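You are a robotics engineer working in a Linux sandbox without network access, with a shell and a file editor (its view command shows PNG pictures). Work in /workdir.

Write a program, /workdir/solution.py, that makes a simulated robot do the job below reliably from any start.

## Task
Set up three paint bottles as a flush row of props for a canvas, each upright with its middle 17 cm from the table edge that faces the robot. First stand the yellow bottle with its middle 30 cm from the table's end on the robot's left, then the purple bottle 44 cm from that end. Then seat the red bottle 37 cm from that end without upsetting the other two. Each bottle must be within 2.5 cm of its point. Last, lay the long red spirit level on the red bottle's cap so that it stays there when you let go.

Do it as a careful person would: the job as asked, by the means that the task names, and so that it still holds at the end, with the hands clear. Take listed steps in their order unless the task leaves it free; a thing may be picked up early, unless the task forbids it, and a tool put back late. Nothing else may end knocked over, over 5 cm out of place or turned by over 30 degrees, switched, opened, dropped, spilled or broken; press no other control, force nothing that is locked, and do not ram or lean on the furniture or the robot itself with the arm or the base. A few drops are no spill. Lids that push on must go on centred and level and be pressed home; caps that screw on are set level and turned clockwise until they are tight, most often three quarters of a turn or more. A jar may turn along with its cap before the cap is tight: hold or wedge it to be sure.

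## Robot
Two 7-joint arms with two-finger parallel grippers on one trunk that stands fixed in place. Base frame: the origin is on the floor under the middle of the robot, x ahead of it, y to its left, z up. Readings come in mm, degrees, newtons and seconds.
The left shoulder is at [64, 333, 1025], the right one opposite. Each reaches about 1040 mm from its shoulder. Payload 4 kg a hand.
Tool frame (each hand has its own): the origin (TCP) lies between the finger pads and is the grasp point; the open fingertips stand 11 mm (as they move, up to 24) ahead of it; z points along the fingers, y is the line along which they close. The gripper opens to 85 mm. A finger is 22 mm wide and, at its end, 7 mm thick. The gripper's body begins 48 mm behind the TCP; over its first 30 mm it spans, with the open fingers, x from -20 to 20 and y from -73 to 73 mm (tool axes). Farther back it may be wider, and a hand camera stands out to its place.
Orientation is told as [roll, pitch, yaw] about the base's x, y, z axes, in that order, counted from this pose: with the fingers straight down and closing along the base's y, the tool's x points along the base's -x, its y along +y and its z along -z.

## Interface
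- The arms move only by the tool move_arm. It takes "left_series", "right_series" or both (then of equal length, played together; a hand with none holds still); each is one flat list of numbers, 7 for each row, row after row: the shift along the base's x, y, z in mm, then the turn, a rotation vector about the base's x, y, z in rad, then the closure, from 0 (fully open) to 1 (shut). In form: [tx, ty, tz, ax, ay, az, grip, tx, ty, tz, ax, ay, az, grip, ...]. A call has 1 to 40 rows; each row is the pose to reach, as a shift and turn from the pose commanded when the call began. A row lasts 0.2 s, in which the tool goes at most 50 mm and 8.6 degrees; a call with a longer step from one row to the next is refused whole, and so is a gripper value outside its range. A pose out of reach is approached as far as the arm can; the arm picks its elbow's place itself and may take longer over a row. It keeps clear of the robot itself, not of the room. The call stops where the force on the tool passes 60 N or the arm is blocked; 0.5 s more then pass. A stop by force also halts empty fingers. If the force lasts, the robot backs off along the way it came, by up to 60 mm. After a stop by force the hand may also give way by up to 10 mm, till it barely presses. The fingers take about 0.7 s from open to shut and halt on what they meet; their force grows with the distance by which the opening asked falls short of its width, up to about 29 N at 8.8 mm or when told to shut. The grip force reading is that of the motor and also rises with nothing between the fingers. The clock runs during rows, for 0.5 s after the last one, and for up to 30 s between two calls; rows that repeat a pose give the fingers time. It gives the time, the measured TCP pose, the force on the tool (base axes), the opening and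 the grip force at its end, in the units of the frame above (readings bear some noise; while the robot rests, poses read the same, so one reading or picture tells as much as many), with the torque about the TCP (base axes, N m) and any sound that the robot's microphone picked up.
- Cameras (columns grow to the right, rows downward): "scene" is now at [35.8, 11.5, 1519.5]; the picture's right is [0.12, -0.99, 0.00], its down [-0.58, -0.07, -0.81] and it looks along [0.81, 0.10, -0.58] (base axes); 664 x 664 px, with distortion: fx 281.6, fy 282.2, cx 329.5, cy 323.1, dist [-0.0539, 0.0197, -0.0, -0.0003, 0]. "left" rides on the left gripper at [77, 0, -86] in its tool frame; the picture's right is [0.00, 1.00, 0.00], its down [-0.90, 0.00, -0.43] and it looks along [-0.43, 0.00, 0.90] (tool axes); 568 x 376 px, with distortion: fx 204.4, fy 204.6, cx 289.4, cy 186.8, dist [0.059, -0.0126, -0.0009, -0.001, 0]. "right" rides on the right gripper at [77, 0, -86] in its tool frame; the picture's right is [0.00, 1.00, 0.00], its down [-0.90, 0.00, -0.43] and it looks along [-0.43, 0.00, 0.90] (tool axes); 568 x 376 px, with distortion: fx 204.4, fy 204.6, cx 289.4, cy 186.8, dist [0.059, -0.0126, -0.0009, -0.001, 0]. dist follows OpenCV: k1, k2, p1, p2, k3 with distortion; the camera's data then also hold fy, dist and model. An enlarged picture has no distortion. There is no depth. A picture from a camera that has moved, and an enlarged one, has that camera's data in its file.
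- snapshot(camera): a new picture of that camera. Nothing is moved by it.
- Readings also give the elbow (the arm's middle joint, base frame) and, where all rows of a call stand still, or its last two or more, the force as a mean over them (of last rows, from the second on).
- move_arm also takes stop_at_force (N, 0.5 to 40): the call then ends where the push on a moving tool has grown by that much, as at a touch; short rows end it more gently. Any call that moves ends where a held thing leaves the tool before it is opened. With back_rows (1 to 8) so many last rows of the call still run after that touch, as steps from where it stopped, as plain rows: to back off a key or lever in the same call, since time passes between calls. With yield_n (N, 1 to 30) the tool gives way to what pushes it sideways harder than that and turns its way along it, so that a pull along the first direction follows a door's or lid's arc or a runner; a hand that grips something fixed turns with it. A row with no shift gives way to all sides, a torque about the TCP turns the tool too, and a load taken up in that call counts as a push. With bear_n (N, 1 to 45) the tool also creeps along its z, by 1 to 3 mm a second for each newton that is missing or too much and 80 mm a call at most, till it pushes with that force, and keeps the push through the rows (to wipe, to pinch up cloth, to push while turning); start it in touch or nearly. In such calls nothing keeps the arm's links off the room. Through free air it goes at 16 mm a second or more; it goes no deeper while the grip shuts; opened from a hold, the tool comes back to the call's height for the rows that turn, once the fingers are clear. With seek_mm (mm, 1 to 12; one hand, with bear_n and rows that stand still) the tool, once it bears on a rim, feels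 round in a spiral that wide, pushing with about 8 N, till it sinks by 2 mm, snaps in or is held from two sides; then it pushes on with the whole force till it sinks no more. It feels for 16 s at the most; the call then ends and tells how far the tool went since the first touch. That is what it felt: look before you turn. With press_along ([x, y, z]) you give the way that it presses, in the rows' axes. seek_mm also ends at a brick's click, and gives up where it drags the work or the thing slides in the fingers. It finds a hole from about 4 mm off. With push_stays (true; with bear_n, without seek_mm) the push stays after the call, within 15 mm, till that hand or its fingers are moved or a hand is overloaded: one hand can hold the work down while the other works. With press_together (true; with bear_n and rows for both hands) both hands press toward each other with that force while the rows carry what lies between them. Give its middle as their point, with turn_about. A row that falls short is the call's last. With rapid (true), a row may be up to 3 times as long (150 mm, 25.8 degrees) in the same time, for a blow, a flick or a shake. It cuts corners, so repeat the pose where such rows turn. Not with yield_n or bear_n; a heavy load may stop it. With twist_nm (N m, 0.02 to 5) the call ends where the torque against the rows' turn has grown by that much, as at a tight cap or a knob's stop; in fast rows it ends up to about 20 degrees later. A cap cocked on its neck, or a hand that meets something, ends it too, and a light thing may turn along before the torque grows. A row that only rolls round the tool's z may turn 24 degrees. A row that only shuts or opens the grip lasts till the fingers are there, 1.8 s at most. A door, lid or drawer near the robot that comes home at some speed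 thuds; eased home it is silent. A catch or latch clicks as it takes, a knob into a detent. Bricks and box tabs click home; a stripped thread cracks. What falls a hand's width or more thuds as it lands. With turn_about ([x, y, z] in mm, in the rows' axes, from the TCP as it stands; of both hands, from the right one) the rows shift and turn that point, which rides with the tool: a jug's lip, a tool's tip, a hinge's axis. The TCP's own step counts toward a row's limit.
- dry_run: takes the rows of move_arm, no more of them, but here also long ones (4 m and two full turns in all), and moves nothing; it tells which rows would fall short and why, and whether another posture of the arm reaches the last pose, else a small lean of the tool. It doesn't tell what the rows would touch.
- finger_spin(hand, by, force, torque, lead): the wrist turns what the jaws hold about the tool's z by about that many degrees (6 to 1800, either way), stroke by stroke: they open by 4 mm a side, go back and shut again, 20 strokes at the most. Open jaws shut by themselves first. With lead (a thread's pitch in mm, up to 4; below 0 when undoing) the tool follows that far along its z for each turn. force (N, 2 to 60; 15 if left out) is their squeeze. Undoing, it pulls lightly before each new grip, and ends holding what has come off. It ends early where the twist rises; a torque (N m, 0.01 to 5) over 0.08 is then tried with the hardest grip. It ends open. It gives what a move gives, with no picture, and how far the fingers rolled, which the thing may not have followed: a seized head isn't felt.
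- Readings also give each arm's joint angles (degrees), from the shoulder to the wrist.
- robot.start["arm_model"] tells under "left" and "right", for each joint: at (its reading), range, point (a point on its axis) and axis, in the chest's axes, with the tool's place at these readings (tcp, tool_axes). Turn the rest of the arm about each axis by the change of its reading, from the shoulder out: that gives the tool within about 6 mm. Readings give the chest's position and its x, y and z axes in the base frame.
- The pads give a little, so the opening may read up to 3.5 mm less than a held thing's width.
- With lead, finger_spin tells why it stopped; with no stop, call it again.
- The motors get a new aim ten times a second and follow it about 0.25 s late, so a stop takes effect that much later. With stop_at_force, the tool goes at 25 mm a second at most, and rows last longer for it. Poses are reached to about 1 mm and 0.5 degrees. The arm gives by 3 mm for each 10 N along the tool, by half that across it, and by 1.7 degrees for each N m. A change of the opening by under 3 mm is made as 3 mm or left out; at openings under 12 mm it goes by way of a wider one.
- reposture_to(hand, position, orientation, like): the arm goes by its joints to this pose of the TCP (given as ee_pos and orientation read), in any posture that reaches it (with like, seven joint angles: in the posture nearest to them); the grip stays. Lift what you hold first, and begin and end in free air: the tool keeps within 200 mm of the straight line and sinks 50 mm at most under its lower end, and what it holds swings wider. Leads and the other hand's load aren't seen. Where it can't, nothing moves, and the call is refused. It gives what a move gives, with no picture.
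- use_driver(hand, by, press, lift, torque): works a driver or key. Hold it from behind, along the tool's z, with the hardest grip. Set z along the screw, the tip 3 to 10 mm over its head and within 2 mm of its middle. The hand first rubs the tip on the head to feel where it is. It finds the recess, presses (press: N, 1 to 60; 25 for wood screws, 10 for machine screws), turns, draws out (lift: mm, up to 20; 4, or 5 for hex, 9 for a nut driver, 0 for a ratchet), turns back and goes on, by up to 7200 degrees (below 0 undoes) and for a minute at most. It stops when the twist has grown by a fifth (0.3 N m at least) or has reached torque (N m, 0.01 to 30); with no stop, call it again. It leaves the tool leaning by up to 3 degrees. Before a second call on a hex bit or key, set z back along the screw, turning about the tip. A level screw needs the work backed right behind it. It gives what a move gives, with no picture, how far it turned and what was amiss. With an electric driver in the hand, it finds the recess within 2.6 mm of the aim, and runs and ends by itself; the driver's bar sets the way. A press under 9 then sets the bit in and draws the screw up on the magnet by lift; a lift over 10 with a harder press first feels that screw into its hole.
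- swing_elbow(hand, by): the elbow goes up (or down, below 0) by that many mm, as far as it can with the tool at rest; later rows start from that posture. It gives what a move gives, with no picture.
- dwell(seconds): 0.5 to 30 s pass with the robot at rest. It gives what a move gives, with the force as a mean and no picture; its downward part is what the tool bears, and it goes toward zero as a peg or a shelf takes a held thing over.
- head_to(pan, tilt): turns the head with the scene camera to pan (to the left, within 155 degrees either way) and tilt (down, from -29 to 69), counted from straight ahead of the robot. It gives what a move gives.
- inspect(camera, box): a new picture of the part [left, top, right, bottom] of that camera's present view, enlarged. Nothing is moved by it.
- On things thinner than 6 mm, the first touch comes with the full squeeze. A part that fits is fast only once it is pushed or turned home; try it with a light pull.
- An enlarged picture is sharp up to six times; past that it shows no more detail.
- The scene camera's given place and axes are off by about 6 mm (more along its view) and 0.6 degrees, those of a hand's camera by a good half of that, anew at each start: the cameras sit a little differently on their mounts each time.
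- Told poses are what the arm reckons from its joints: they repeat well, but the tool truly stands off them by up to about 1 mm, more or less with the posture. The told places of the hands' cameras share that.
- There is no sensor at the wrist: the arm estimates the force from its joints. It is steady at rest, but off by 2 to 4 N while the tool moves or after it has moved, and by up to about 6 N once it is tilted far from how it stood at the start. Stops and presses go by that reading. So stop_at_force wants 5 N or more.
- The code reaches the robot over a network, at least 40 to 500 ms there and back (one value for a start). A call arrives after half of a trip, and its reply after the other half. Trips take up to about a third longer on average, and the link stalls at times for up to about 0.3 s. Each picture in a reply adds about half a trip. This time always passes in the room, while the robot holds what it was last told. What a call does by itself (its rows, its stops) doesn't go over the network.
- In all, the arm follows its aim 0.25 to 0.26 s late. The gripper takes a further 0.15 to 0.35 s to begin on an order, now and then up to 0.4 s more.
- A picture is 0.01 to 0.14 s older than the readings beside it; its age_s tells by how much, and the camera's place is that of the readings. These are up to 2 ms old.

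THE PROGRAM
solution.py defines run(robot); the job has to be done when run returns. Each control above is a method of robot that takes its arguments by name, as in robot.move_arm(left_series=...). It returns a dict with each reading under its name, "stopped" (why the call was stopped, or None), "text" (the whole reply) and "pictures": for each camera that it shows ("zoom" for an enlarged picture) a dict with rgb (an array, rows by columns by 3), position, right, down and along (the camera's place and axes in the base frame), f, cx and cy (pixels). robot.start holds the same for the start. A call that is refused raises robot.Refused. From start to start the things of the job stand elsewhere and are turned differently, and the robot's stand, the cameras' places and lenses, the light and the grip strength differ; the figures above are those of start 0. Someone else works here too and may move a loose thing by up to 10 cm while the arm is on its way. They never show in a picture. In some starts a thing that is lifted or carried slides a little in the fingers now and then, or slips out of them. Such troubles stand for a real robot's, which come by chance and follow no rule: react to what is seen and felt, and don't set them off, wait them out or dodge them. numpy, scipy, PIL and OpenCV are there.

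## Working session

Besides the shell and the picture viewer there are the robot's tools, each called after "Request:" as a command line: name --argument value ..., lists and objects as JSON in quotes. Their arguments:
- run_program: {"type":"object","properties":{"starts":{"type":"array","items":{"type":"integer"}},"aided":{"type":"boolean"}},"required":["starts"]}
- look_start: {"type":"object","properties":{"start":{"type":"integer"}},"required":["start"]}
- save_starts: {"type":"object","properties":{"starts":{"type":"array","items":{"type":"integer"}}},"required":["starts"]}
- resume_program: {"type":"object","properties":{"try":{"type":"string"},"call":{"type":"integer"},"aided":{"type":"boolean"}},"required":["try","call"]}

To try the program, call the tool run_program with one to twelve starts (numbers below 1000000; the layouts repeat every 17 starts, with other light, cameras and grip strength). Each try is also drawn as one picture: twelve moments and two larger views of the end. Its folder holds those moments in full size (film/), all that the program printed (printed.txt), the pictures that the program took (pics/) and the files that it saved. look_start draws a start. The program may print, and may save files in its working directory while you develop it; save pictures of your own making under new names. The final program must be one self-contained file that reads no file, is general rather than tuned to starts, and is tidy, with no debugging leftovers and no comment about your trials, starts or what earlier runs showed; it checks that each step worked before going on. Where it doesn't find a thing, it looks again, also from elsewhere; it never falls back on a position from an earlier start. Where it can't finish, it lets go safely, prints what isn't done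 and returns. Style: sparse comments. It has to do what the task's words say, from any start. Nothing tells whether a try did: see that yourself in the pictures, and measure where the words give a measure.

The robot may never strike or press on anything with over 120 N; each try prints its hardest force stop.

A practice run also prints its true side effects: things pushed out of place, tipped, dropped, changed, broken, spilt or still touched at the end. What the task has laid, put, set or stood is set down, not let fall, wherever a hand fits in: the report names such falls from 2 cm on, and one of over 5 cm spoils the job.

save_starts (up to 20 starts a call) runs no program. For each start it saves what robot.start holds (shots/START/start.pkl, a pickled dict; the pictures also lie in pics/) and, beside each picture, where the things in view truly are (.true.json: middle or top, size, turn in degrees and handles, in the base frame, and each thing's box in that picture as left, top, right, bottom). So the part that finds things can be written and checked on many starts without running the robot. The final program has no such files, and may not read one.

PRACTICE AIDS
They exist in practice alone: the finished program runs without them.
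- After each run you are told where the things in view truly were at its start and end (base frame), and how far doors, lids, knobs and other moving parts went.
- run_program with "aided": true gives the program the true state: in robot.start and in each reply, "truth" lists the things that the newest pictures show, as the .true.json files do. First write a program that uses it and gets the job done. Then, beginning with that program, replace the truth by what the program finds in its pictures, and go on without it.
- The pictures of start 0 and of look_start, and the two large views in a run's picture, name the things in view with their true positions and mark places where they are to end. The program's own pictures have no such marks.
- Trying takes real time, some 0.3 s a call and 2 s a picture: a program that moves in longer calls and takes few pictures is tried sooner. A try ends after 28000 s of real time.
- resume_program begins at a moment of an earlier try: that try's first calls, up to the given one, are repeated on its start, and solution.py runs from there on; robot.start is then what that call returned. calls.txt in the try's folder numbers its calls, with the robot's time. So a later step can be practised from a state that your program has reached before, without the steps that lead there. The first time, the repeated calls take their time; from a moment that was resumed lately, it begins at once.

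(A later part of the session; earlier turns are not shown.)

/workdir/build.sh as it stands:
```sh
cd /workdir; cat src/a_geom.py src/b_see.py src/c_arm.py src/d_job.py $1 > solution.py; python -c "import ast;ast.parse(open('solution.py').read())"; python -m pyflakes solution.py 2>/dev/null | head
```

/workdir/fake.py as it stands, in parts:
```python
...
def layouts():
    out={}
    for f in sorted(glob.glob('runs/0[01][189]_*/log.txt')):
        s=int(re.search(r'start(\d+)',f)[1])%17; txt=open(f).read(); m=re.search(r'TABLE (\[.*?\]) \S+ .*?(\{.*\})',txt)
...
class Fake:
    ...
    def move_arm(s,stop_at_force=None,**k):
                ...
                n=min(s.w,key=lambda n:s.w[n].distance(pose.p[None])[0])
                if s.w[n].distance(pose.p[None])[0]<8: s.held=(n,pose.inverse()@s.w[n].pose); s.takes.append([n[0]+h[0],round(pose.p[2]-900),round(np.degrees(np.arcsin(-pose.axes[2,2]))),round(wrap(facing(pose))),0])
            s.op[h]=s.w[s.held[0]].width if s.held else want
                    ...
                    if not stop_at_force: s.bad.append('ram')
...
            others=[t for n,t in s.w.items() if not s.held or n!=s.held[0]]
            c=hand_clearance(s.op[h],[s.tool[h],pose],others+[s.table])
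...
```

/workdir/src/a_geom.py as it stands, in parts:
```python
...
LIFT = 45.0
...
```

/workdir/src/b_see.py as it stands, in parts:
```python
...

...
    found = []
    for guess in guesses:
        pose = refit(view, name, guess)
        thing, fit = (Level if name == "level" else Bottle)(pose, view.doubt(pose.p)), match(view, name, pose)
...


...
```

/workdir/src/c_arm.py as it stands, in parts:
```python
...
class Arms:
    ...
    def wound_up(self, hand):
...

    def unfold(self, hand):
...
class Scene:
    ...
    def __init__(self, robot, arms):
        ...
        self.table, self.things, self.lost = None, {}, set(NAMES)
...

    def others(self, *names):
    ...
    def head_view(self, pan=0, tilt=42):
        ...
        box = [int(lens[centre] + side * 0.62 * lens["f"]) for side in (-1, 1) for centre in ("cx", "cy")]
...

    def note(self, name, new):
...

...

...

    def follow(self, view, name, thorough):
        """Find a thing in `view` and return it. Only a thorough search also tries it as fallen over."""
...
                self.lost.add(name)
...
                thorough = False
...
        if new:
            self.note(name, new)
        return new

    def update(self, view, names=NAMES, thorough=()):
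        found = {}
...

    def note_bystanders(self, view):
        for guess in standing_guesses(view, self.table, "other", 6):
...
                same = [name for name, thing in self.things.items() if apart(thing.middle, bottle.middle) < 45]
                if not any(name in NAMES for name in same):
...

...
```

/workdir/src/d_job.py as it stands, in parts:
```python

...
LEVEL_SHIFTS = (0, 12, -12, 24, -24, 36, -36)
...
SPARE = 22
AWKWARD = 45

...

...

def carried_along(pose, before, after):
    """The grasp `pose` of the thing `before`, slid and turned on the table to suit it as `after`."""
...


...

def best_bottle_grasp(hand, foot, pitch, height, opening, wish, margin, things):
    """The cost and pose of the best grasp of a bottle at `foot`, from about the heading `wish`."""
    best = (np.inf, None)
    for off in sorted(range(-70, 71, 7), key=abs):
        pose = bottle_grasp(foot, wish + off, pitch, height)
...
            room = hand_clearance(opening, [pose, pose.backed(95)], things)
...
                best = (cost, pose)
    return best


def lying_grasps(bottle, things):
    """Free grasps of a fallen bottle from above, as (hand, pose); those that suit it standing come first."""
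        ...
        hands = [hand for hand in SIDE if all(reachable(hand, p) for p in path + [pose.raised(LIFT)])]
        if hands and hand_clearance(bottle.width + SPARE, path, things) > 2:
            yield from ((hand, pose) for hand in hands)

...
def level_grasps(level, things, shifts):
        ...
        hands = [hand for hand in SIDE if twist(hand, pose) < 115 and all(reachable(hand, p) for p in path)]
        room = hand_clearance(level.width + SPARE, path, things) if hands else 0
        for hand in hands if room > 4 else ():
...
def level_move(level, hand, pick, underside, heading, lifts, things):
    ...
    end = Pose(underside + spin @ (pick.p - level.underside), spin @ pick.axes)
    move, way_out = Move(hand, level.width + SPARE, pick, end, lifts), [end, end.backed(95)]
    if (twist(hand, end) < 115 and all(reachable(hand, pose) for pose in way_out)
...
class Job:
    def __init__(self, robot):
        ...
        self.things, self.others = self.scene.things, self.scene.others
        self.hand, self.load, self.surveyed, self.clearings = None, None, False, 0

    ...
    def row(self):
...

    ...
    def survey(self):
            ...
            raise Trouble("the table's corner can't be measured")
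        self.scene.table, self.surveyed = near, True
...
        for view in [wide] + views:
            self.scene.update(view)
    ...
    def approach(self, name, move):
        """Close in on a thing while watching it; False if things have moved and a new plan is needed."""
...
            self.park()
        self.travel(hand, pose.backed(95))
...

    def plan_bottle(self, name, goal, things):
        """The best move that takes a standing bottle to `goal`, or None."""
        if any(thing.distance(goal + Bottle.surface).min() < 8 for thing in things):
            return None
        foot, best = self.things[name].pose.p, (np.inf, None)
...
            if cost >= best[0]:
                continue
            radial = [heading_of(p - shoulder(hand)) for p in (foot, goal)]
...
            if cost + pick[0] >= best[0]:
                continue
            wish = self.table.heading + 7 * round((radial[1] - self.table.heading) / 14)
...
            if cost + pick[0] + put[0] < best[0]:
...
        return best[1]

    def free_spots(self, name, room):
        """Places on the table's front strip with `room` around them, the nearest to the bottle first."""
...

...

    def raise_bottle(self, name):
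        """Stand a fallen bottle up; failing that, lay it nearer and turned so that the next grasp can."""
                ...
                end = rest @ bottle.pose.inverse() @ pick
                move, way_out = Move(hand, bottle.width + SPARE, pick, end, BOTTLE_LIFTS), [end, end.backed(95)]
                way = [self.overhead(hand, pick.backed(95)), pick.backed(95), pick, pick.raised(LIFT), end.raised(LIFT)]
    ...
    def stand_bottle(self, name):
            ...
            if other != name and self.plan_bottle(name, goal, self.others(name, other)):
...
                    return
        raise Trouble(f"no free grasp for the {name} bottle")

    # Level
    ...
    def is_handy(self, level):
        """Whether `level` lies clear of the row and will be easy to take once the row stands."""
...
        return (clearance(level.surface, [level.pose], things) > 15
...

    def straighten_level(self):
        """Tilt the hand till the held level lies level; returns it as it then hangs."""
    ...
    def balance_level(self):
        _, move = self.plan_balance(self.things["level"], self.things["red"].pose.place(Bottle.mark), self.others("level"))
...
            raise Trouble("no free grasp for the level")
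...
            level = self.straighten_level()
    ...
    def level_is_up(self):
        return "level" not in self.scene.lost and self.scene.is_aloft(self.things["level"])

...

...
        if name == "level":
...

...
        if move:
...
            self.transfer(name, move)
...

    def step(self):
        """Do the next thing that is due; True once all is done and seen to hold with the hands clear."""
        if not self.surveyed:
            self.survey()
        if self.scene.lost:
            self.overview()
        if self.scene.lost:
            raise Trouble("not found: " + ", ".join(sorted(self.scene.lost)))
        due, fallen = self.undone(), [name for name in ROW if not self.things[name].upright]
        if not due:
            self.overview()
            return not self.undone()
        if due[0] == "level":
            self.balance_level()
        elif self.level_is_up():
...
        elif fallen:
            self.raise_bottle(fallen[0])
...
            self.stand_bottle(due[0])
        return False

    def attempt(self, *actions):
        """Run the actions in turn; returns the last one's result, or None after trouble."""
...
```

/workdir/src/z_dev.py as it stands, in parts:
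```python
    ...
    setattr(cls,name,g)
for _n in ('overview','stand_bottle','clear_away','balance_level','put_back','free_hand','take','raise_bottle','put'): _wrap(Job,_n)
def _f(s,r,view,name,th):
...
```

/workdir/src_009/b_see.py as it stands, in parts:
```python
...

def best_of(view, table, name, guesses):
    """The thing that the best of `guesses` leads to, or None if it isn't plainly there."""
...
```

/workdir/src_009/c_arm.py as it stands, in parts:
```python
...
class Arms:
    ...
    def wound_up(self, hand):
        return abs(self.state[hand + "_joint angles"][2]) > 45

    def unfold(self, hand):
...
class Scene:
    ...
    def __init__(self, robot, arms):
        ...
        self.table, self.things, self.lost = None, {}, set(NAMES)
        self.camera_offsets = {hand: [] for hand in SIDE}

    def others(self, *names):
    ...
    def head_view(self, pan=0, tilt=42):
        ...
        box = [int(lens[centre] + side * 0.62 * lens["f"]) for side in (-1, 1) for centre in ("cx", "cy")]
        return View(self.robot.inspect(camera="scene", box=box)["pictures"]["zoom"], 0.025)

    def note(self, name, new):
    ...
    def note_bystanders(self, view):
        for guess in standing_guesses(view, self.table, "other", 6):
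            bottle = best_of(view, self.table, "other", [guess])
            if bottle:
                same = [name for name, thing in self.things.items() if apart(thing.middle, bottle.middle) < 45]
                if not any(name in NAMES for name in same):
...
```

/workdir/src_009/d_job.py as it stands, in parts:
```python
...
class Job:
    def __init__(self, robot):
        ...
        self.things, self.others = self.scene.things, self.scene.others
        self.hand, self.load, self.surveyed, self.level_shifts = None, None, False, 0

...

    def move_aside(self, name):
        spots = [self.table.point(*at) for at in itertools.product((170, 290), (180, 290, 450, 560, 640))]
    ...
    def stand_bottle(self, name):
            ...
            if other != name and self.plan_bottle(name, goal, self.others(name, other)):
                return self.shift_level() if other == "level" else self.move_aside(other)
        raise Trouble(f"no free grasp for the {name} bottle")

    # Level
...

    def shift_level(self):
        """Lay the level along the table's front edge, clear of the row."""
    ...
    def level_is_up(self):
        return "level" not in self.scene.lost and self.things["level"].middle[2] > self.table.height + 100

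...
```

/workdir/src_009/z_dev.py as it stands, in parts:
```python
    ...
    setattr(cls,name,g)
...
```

```bash
cd /workdir && cut -c1-175 runs/011_start19/log.txt | grep -v "see .*belief" | grep -A8 ">> take" | head -70; cut -c1-175 runs/011_start32/log.txt | grep -v "see .*belief" | grep -A8 ">> take \['red"
```

```text
>> take ['yellow']
17 move_arm left 41.6 [652.2, 221.2, 959.8] [-0.4, 46.0, 169.7] w 46.7 F [-4.3, 2.2, -0.7] J [15, 24, 6, 115, 23, -5, -24]  
      T yellow [664.0, 219.0, 962.0] -90.0 0
18 snapshot left
19 move_arm left 44.7 [652.4, 221.6, 1004.4] [-0.4, 46.1, 169.7] w 46.1 F [-3.6, 3.3, -2.3] J [8, 19, -3, 111, 24, 4, -24]  
      T yellow [663.0, 220.0, 970.0] -86.0 1
20 snapshot left
      load slide 36.2 mid [663.4, 219.6, 970.4]
PRINT Trouble: the yellow slid in the fingers
--
>> take ['yellow']
40 move_arm left 84.2 [650.1, 221.8, 959.6] [0.0, 45.9, 170.3] w 46.1 F [-4.7, 1.4, 0.2] J [16, 24, 6, 115, 23, -5, -24]  
      T yellow [662.0, 220.0, 962.0] -86.0 0
41 snapshot left
42 move_arm left 87.4 [649.9, 221.9, 1005.9] [-0.1, 46.2, 170.4] w 45.4 F [-4.1, 0.7, 0.5] J [9, 19, -2, 111, 23, 4, -24]  
      T yellow [660.0, 221.0, 962.0] -84.0 0
43 snapshot left
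      load slide 44.9 mid [660.7, 220.8, 963.6]
PRINT Trouble: the yellow slid in the fingers
--
>> take ['yellow']
63 move_arm left 128.0 [647.2, 222.3, 960.2] [-0.3, 46.2, 169.8] w 46.1 F [-5.2, 2.0, 1.6] J [15, 23, 6, 116, 19, -5, -20]  
      T yellow [659.0, 220.0, 962.0] -84.0 0
64 snapshot left
65 move_arm left 131.5 [647.5, 222.7, 1005.2] [-0.4, 46.4, 169.6] w 45.4 F [-2.6, 3.0, -3.8] J [9, 19, -2, 112, 20, 3, -20]  
      T yellow [660.0, 220.0, 964.0] -86.0 3
66 snapshot left
      load slide 43.6 mid [661.0, 220.8, 963.7]
PRINT Trouble: the yellow slid in the fingers
--
>> take ['yellow']
86 move_arm left 170.0 [643.9, 223.1, 960.4] [0.2, 46.1, 170.2] w 46.1 F [-5.1, 1.6, 1.0] J [14, 23, 5, 116, 19, -5, -21]  
      T yellow [656.0, 221.0, 962.0] -85.0 0
87 snapshot left
88 move_arm left 172.6 [644.3, 223.1, 1005.7] [0.2, 46.1, 170.3] w 46.1 F [-4.3, 1.4, -4.7] J [8, 18, -3, 112, 20, 4, -20]  
      T yellow [656.0, 221.0, 1007.0] -85.0 0
89 snapshot left
      load slide 1.3 mid [655.3, 221.2, 1006.2]
90 move_arm left 176.3 [689.0, 82.7, 1004.4] [0.0, 46.0, 165.9] w 46.1 F [-4.0, 1.2, -3.3] J [31, 28, 9, 97, 19, 11, -28]  
--
>> take ['purple']
108 move_arm right 213.4 [610.5, -239.7, 961.1] [-0.2, 46.0, 174.8] w 47.4 F [0.9, -3.6, 1.3] J [-1, 23, -25, 120, 102, 26, -116]  
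      T purple [623.0, -241.0, 962.0] -100.0 0
109 snapshot right
110 move_arm right 216.1 [610.5, -239.5, 1006.0] [-0.2, 46.0, 174.8] w 47.4 F [2.0, -3.7, -4.0] J [-3, 18, -26, 116, 82, 25, -95]  
      T purple [623.0, -241.0, 1006.0] -100.0 0
111 snapshot right
      load slide 0.3 mid [622.7, -240.8, 1007.0]
112 move_arm right 220.1 [690.2, -75.3, 1003.6] [-0.4, 45.8, -166.6] w 47.4 F [0.6, -3.3, -4.7] J [4, 33, -33, 95, 73, 27, -72]  
--
>> take ['red']
128 move_arm right 250.1 [854.7, 14.3, 960.2] [-0.3, 54.0, -128.3] w 46.1 F [1.7, -2.1, -3.7] J [-6, 74, -71, 48, 47, 36, 23]  
      T red [863.0, 24.0, 962.0] 65.0 0
129 snapshot right
130 move_arm right 252.8 [854.5, 15.3, 1005.5] [-0.3, 54.0, -128.3] w 46.1 F [2.0, -2.3, -6.0] J [-5, 71, -74, 45, 47, 41, 23]  
      T red [862.0, 25.0, 1007.0] 65.0 0
      T red [863.0, 24.0, 1007.0] 65.0 0
131 snapshot right
      load slide 0.6 mid [862.4, 25.0, 1007.4]
--
>> take ['level']
151 move_arm left 301.9 [554.3, -1.1, 935.5] [-0.1, 27.8, 89.8] w 22.1 F [0.0, 0.5, 1.2] J [6, 40, -24, 81, -13, 51, 73]  
      T level [555.0, 0.0, 926.0] -90.0 0
152 snapshot left
153 move_arm left 304.4 [554.7, -0.8, 981.3] [-0.1, 27.8, 89.8] w 22.1 F [0.2, -2.0, -6.5] J [7, 37, -25, 77, -13, 57, 71]  
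      T level [555.0, 0.0, 971.0] -90.0 0
154 snapshot left
      load slide 2.8 mid [554.7, -0.4, 969.0]
155 move_arm left 307.6 [555.0, -0.8, 1105.4] [-0.1, 27.8, 89.8] w 22.1 F [-1.3, -1.5, -5.9] J [8, 33, -24, 60, -12, 76, 64]  
>> take ['red']
61 move_arm right 127.7 [738.3, 42.6, 960.5] [0.6, 53.8, -108.5] w 46.8 F [-2.2, 0.5, 2.3] J [-1, 56, -32, 64, -31, 38, 81]  
      T red [742.0, 54.0, 962.0] -116.0 0
62 snapshot right
63 move_arm right 130.4 [738.6, 42.1, 1006.8] [0.7, 53.8, -108.5] w 45.6 F [-1.6, 0.7, 1.7] J [0, 53, -30, 61, -30, 42, 76]  
      T red [743.0, 52.0, 962.0] -124.0 1
64 snapshot right
      load slide 44.9 mid [741.8, 52.1, 963.5]
PRINT Trouble: the red slid in the fingers
--
>> take ['red']
84 move_arm left 167.9 [732.2, 51.7, 976.5] [-0.1, 46.0, 171.3] w 47.2 F [0.0, 0.2, -1.4] J [24, 37, -7, 86, 57, 22, -67]  
      T red [744.0, 50.0, 962.0] -124.0 0
85 snapshot left
86 move_arm left 169.8 [732.5, 51.9, 1021.4] [-0.1, 45.9, 171.4] w 47.2 F [2.2, 0.4, -4.2] J [20, 34, -13, 82, 51, 28, -58]  
      T red [744.0, 50.0, 1006.0] -124.0 0
87 snapshot left
      load slide 0.3 mid [745.2, 50.3, 1007.0]
88 move_arm left 171.6 [731.8, 52.0, 1046.5] [-0.1, 46.0, 171.3] w 47.2 F [1.9, 0.1, -3.9] J [19, 33, -16, 80, 48, 32, -54]  
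```

```bash
cd /workdir && python - <<'EOF'
def sub(path, a, b):
    s=open(path).read(); assert s.count(a)==1,(path,a,s.count(a)); open(path,'w').write(s.replace(a,b))
def between(path, a, b, new):
    s=open(path).read(); i=s.index(a); j=s.index(b,i); open(path,'w').write(s[:i]+new+s[j:])
c='src/c_arm.py'; d='src/d_job.py'
sub(c,'''        return abs(self.state[hand + "_joint angles"][2]) > 45
''','''        joints = self.state[hand + "_joint angles"]
        return abs(joints[2]) > 45 or abs(joints[4]) > 75
''')
sub(c,'''        self.camera_offsets = {hand: [] for hand in SIDE}
''','''        self.camera_offsets, self.head_offset = {hand: [] for hand in SIDE}, np.zeros(3)
''')
sub(c,'''        return View(self.robot.inspect(camera="scene", box=box)["pictures"]["zoom"], 0.025)
''','''        picture = self.robot.inspect(camera="scene", box=box)["pictures"]["zoom"]
        return View(dict(picture, position=picture["position"] + self.head_offset), 0.025)
''')
between(c,'    def follow(','    def update(','''    def is_aloft(self, thing):
        return thing.middle[2] > self.table.height + 100

    def best(self, view, name, guesses):
        """The best of `guesses`; one above the table counts only if the red bottle bears it."""
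        found = [thing for thing in sightings(view, self.table, name, guesses)
                 if not self.is_aloft(thing) or apart(thing.middle, self.things["red"].middle) < 12 + thing.doubt / 2]
        return found[0] if found else None

    def follow(self, view, name, thorough):
        """Find a thing in `view` and return it. Only a thorough search also tries it as fallen over."""
        old, new = self.things.get(name), None
        aloft = [old.pose] if old and self.is_aloft(old) and name == "level" else []
        if name not in self.lost:
            new, hidden = self.best(view, name, [old.pose]), self.hidden(view, name)
            if not new and not hidden and has_left(view, name, old.pose):
                self.lost.add(name)
            elif hidden or aloft:
                thorough = False
        if thorough or name in self.lost:
            new = self.best(view, name, ([new.pose] if new else aloft) + self.guesses(view, name, thorough))
        if new:
            self.note(name, new)
        return new

''')
sub(c,'''            bottle = best_of(view, self.table, "other", [guess])
            if bottle:
''','''            for bottle in sightings(view, self.table, "other", [guess]):
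''')
b='src/b_see.py'
s=open(b).read(); s=s[:s.index('def best_of(')]+'''def sightings(view, table, name, guesses):
    """The things on the table that `guesses` plainly lead to, the best match first."""
    found = []
    for guess in guesses:
        pose = refit(view, name, guess)
        thing, fit = (Level if name == "level" else Bottle)(pose, view.doubt(pose.p)), match(view, name, pose)
        if fit.plain and fit.score > 0 and min(table.coordinates(thing.middle)) > -10:
            found.append((fit.score * (1.0 if thing.upright else 0.87), thing))
    return [thing for _, thing in sorted(found, key=lambda entry: -entry[0])]


def has_left(view, name, pose):
    """Whether a thing's place is plainly empty, or it plainly matches only well away from there."""
    nearby = refit(view, name, pose)
    return match(view, name, pose).absent or (match(view, name, nearby).plain and apart(nearby.p, pose.p) > 25)
'''
open(b,'w').write(s)
sub(d,'''        self.scene.table, self.surveyed = near, True
''','''        self.scene.table, self.surveyed = near, True
        self.scene.head_offset = near.middle - rough.middle
        wide.camera = wide.camera.moved(self.scene.head_offset)
''')
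sub(d,'''        if self.arms.wound_up(hand) and apart(self.arms.pose(hand).p, pose.p) > 200:
''','''        if self.arms.wound_up(hand):
''')
sub(d,'''BOTTLE_LIFTS = (LIFT, 70, 100, 145)''','''BOTTLE_LIFTS = (LIFT, 70, 85, 100, 145)''')
sub(d,'''# One pick and place: the tool's poses at both ends and the heights at which the thing may be carried.
Move = collections.namedtuple("Move", "hand pick end lifts")''','''# One pick and place: the opening to come in with, the tool's poses at both ends and the heights to carry at.
Move = collections.namedtuple("Move", "hand opening pick end lifts")''')
between(d,'def approach_opening','def carried_along','')
between(d,'def best_bottle_grasp','def lying_grasps','''def best_bottle_grasp(hand, foot, pitch, height, opening, wish, margin, things):
    """The cost and pose of the best grasp of a bottle at `foot`, from about the heading `wish`."""
    best = (np.inf, None)
    for off in sorted(range(-70, 71, 7), key=abs):
        pose = bottle_grasp(foot, wish + off, pitch, height)
        if abs(off) / 5 < best[0] and all(reachable(hand, p) for p in (pose, pose.raised(LIFT), pose.backed(95))):
            room = hand_clearance(opening, [pose, pose.backed(95)], things)
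            cost = abs(off) / 5 + 2 * max(0, margin - room)
            if room > 2 and cost < best[0] and hand_clearance(FULL_OPENING, [pose.backed(95)], things) > 4:
                best = (cost, pose)
    return best


''')
sub(d,'hand_clearance(approach_opening(bottle), path, things)','hand_clearance(bottle.width + SPARE, path, things)')
sub(d,'hand_clearance(approach_opening(level), path, things)','hand_clearance(level.width + SPARE, path, things)')
sub(d,'Move(hand, pick, end, lifts), [end','Move(hand, level.width + SPARE, pick, end, lifts), [end')
sub(d,'Move(hand, pick, end, BOTTLE_LIFTS), [end','Move(hand, bottle.width + SPARE, pick, end, BOTTLE_LIFTS), [end')
sub(d,'hand, pose, opening = move.hand, move.pick, approach_opening(self.things[name])','hand, opening, pose = move[:3]')
sub(d,'''AWKWARD = 45
''','''BOTTLE_GRIPS = [*itertools.product((60, 68, 76, 84), range(44, 9, -4)), (84, 52), (84, 60)]
SPARE = 22
AWKWARD = 45
''')
between(d,'    def plan_bottle(','    def free_spots','''    def plan_bottle(self, name, goal, things):
        """The best move that takes a standing bottle to `goal`, or None."""
        if any(thing.distance(goal + Bottle.surface).min() < 8 for thing in things):
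            return None
        foot, best = self.things[name].pose.p, (np.inf, None)
        for opening, (height, pitch), hand in itertools.product((FULL_OPENING, 66), BOTTLE_GRIPS, SIDE):
            cost = (apart(foot, shoulder(hand)) / 25 - 3 * (hand == self.hand)
                    + abs(44 - pitch) / 4 + (height - 60) / 3 + (FULL_OPENING - opening) / 1.5)
            if cost >= best[0]:
                continue
            radial = [heading_of(p - shoulder(hand)) for p in (foot, goal)]
            pick = best_bottle_grasp(hand, foot, pitch, height, opening, radial[0], 16, things)
            if cost + pick[0] >= best[0]:
                continue
            wish = self.table.heading + 7 * round((radial[1] - self.table.heading) / 14)
            put = best_bottle_grasp(hand, goal, pitch, height, Bottle.width + 7, wish, 9, things)
            if cost + pick[0] + put[0] < best[0]:
                best = (cost + pick[0] + put[0], Move(hand, opening, pick[1], put[1], BOTTLE_LIFTS))
        return best[1]

''')
between(d,'    def move_aside(','    def raise_bottle','''    def plan_aside(self, name):
        """A move that stands a bottle well clear of the row and of all else, or None."""
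        spots = [spot for spot in self.free_spots(name, 80) if apart(spot, self.things[name].middle) > 40
                 and all(apart(spot, bottle.middle) > 110 for bottle in self.row.values())]
        return next(filter(None, (self.plan_bottle(name, spot, self.others(name)) for spot in spots[:4])), None)

''')
sub(d,'''                return self.shift_level() if other == "level" else self.move_aside(other)
        raise Trouble(f"no free grasp for the {name} bottle")
''','''                if self.clear_away(other):
                    return
        raise Trouble(f"no free grasp for the {name} bottle")
''')
sub(d,'''        return [Bottle(Pose(self.table.goal(name))) for name in ROW]''','''        return {name: Bottle(Pose(self.table.goal(name))) for name in ROW}''')
sub(d,'things = self.row + self.others(*NAMES)','things = [*self.row.values(), *self.others(*NAMES)]')
between(d,'    def shift_level(','    def straighten_level','')
sub(d,'''        if move is None:
            self.shift_level()
        elif self.fetch("level", move):''','''        if move is None and not self.clear_away("level"):
            raise Trouble("no free grasp for the level")
        if move and self.fetch("level", move):''')
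sub(d,'''self.things["level"].middle[2] > self.table.height + 100''','''self.scene.is_aloft(self.things["level"])''')
sub(d,'self.surveyed, self.level_shifts = None','self.surveyed, self.clearings = None')
between(d,'    def step(','    def attempt(','''    def can_wait(self, name):
        """Whether a thing can still be taken from where it is once the bottles before it stand."""
        if name == "level":
            return self.is_handy(self.things[name])
        earlier = [self.row[other] for other in itertools.takewhile(lambda other: other != name, ROW)]
        return self.plan_bottle(name, self.table.goal(name), earlier + self.others(*NAMES)) is not None

    def clear_away(self, name):
        """Move a thing to where it is in nobody's way; False if there is no such move."""
        move = self.plan_shift() if name == "level" else self.plan_aside(name)
        if move:
            self.clearings += 1
            self.transfer(name, move)
        return move is not None

    def step(self):
        """Do the next thing that is due; True once all is done and seen to hold with the hands clear."""
        if not self.surveyed:
            self.survey()
        if self.scene.lost:
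            self.overview()
        if self.scene.lost:
            raise Trouble("not found: " + ", ".join(sorted(self.scene.lost)))
        due, fallen = self.undone(), [name for name in ROW if not self.things[name].upright]
        if not due:
            self.overview()
            return not self.undone()
        if due[0] == "level":
            self.balance_level()
        elif self.level_is_up():
            if not self.clear_away("level"):
                raise Trouble("the level can't be taken off again")
        elif fallen:
            self.raise_bottle(fallen[0])
        elif self.clearings > 5 or not any(not self.can_wait(name) and self.clear_away(name) for name in due[1:]):
            self.stand_bottle(due[0])
        return False

''')
sub('src/z_dev.py',"'move_aside','shift_level',","'clear_away',")
sub('fake.py',"s.takes.append((n,h[0],round(pose.p[2]-900),round(np.degrees(np.arcsin(-pose.axes[2,2])))))","s.takes.append([n[0]+h[0],round(pose.p[2]-900),round(np.degrees(np.arcsin(-pose.axes[2,2]))),round(wrap(facing(pose))),0])")
sub('fake.py',"                t.pose=pose@s.held[1]\n","                t.pose=pose@s.held[1]; s.takes[-1][-1]=max(s.takes[-1][-1],round(low-900))\n")
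sub('fake.py',"runs/00[89]*/log.txt","runs/0[01][189]_*/log.txt")
EOF
sh build.sh src/z_dev.py; export OMP_NUM_THREADS=1 OPENBLAS_NUM_THREADS=1; python fake.py plain 1 v
```

```text
('plain', 0, 0) [] True [] 3.5 [['yl', 60, 44, -5, 45], ['pr', 60, 44, 21, 45], ['rr', 60, 36, 21, 85], ['ll', 35, 62, -81, 171]] [] 3.9 0
('plain', 1, 0) [] True [] 3.5 [['yl', 60, 44, -6, 45], ['pr', 60, 44, 15, 45], ['rr', 76, 44, 21, 70], ['ll', 35, 62, -87, 171]] [] 6.4 0
('plain', 2, 0) [] True [] 3.5 [['yl', 60, 44, -10, 45], ['pr', 60, 44, 9, 45], ['rr', 76, 44, 24, 70], ['ll', 35, 62, -90, 171]] [] 7.9 0
('plain', 3, 0) [] True [] 3.5 [['yl', 60, 44, -12, 45], ['pr', 60, 44, 9, 45], ['rr', 76, 44, 23, 70], ['ll', 35, 62, -76, 171]] [] 7.8 0
('plain', 4, 0) [] True [] 3.4 [['yl', 60, 44, -9, 70], ['pr', 60, 44, 14, 45], ['rr', 76, 44, 23, 70], ['ll', 35, 62, 0, 171]] [] 7.1 0
('plain', 5, 0) [] True [] 3.5 [['yl', 60, 44, -6, 45], ['pr', 60, 44, 23, 45], ['rr', 76, 44, 38, 70], ['ll', 35, 62, -90, 171]] [] 11.8 0
('plain', 6, 0) [] True [] 3.5 [['yl', 60, 44, -6, 45], ['pr', 60, 44, 12, 45], ['rr', 60, 32, 24, 85], ['ll', 35, 62, -78, 171]] [] 3.9 0
('plain', 7, 0) [] True [] 3.5 [['yl', 60, 44, -9, 45], ['pr', 60, 44, 12, 45], ['rr', 76, 44, 31, 70], ['lr', 35, 62, 89, 171]] [] 5.8 0
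('plain', 8, 0) [] True [] 3.5 [['yl', 60, 44, -9, 45], ['pr', 60, 44, 8, 45], ['rr', 76, 40, 20, 70], ['ll', 35, 62, -87, 171]] [] 4.0 0
('plain', 9, 0) [] True [] 3.5 [['yl', 60, 44, -9, 45], ['pr', 60, 44, 12, 45], ['rl', 68, 32, -19, 70], ['lr', 35, 62, 81, 171]] [] 3.1 0
('plain', 10, 0) [] True [] 3.5 [['yl', 60, 44, -10, 45], ['pr', 60, 44, 7, 45], ['rr', 76, 44, 20, 70], ['ll', 35, 62, -85, 171]] [] 4.2 0
('plain', 11, 0) [] True [] 3.5 [['yl', 60, 44, -14, 45], ['pr', 60, 44, 12, 45], ['rr', 76, 44, 19, 70], ['lr', 35, 62, 95, 171]] [] 4.3 0
('plain', 12, 0) [] True [] 3.5 [['yl', 60, 44, -2, 45], ['pr', 60, 44, 9, 45], ['rr', 76, 44, 29, 70], ['lr', 35, 62, 81, 171]] [] 6.5 0
('plain', 13, 0) [] True [] 3.5 [['ll', 35, 62, -90, 15], ['yl', 60, 44, -10, 45], ['pr', 60, 44, 17, 45], ['rr', 60, 36, 25, 85], ['ll', 35, 62, -90, 171]] [] 4.9 0
('plain', 14, 0) [] True [] 3.5 [['yl', 60, 44, -12, 45], ['pr', 60, 44, 17, 45], ['rr', 76, 44, 35, 70], ['lr', 35, 62, 87, 171]] [] 7.6 0
('plain', 15, 0) [] True [] 3.5 [['yl', 60, 44, -21, 45], ['pr', 60, 44, 21, 45], ['rl', 76, 44, -1, 70], ['ll', 35, 62, -84, 171]] [] 12.1 0
('plain', 16, 0) [] True [] 3.5 [['ll', 35, 62, -90, 15], ['yl', 60, 44, -10, 45], ['pr', 60, 44, 4, 45], ['rr', 76, 44, 20, 70], ['ll', 35, 62, -90, 171]] [] 5.4 0
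17 of 17
```

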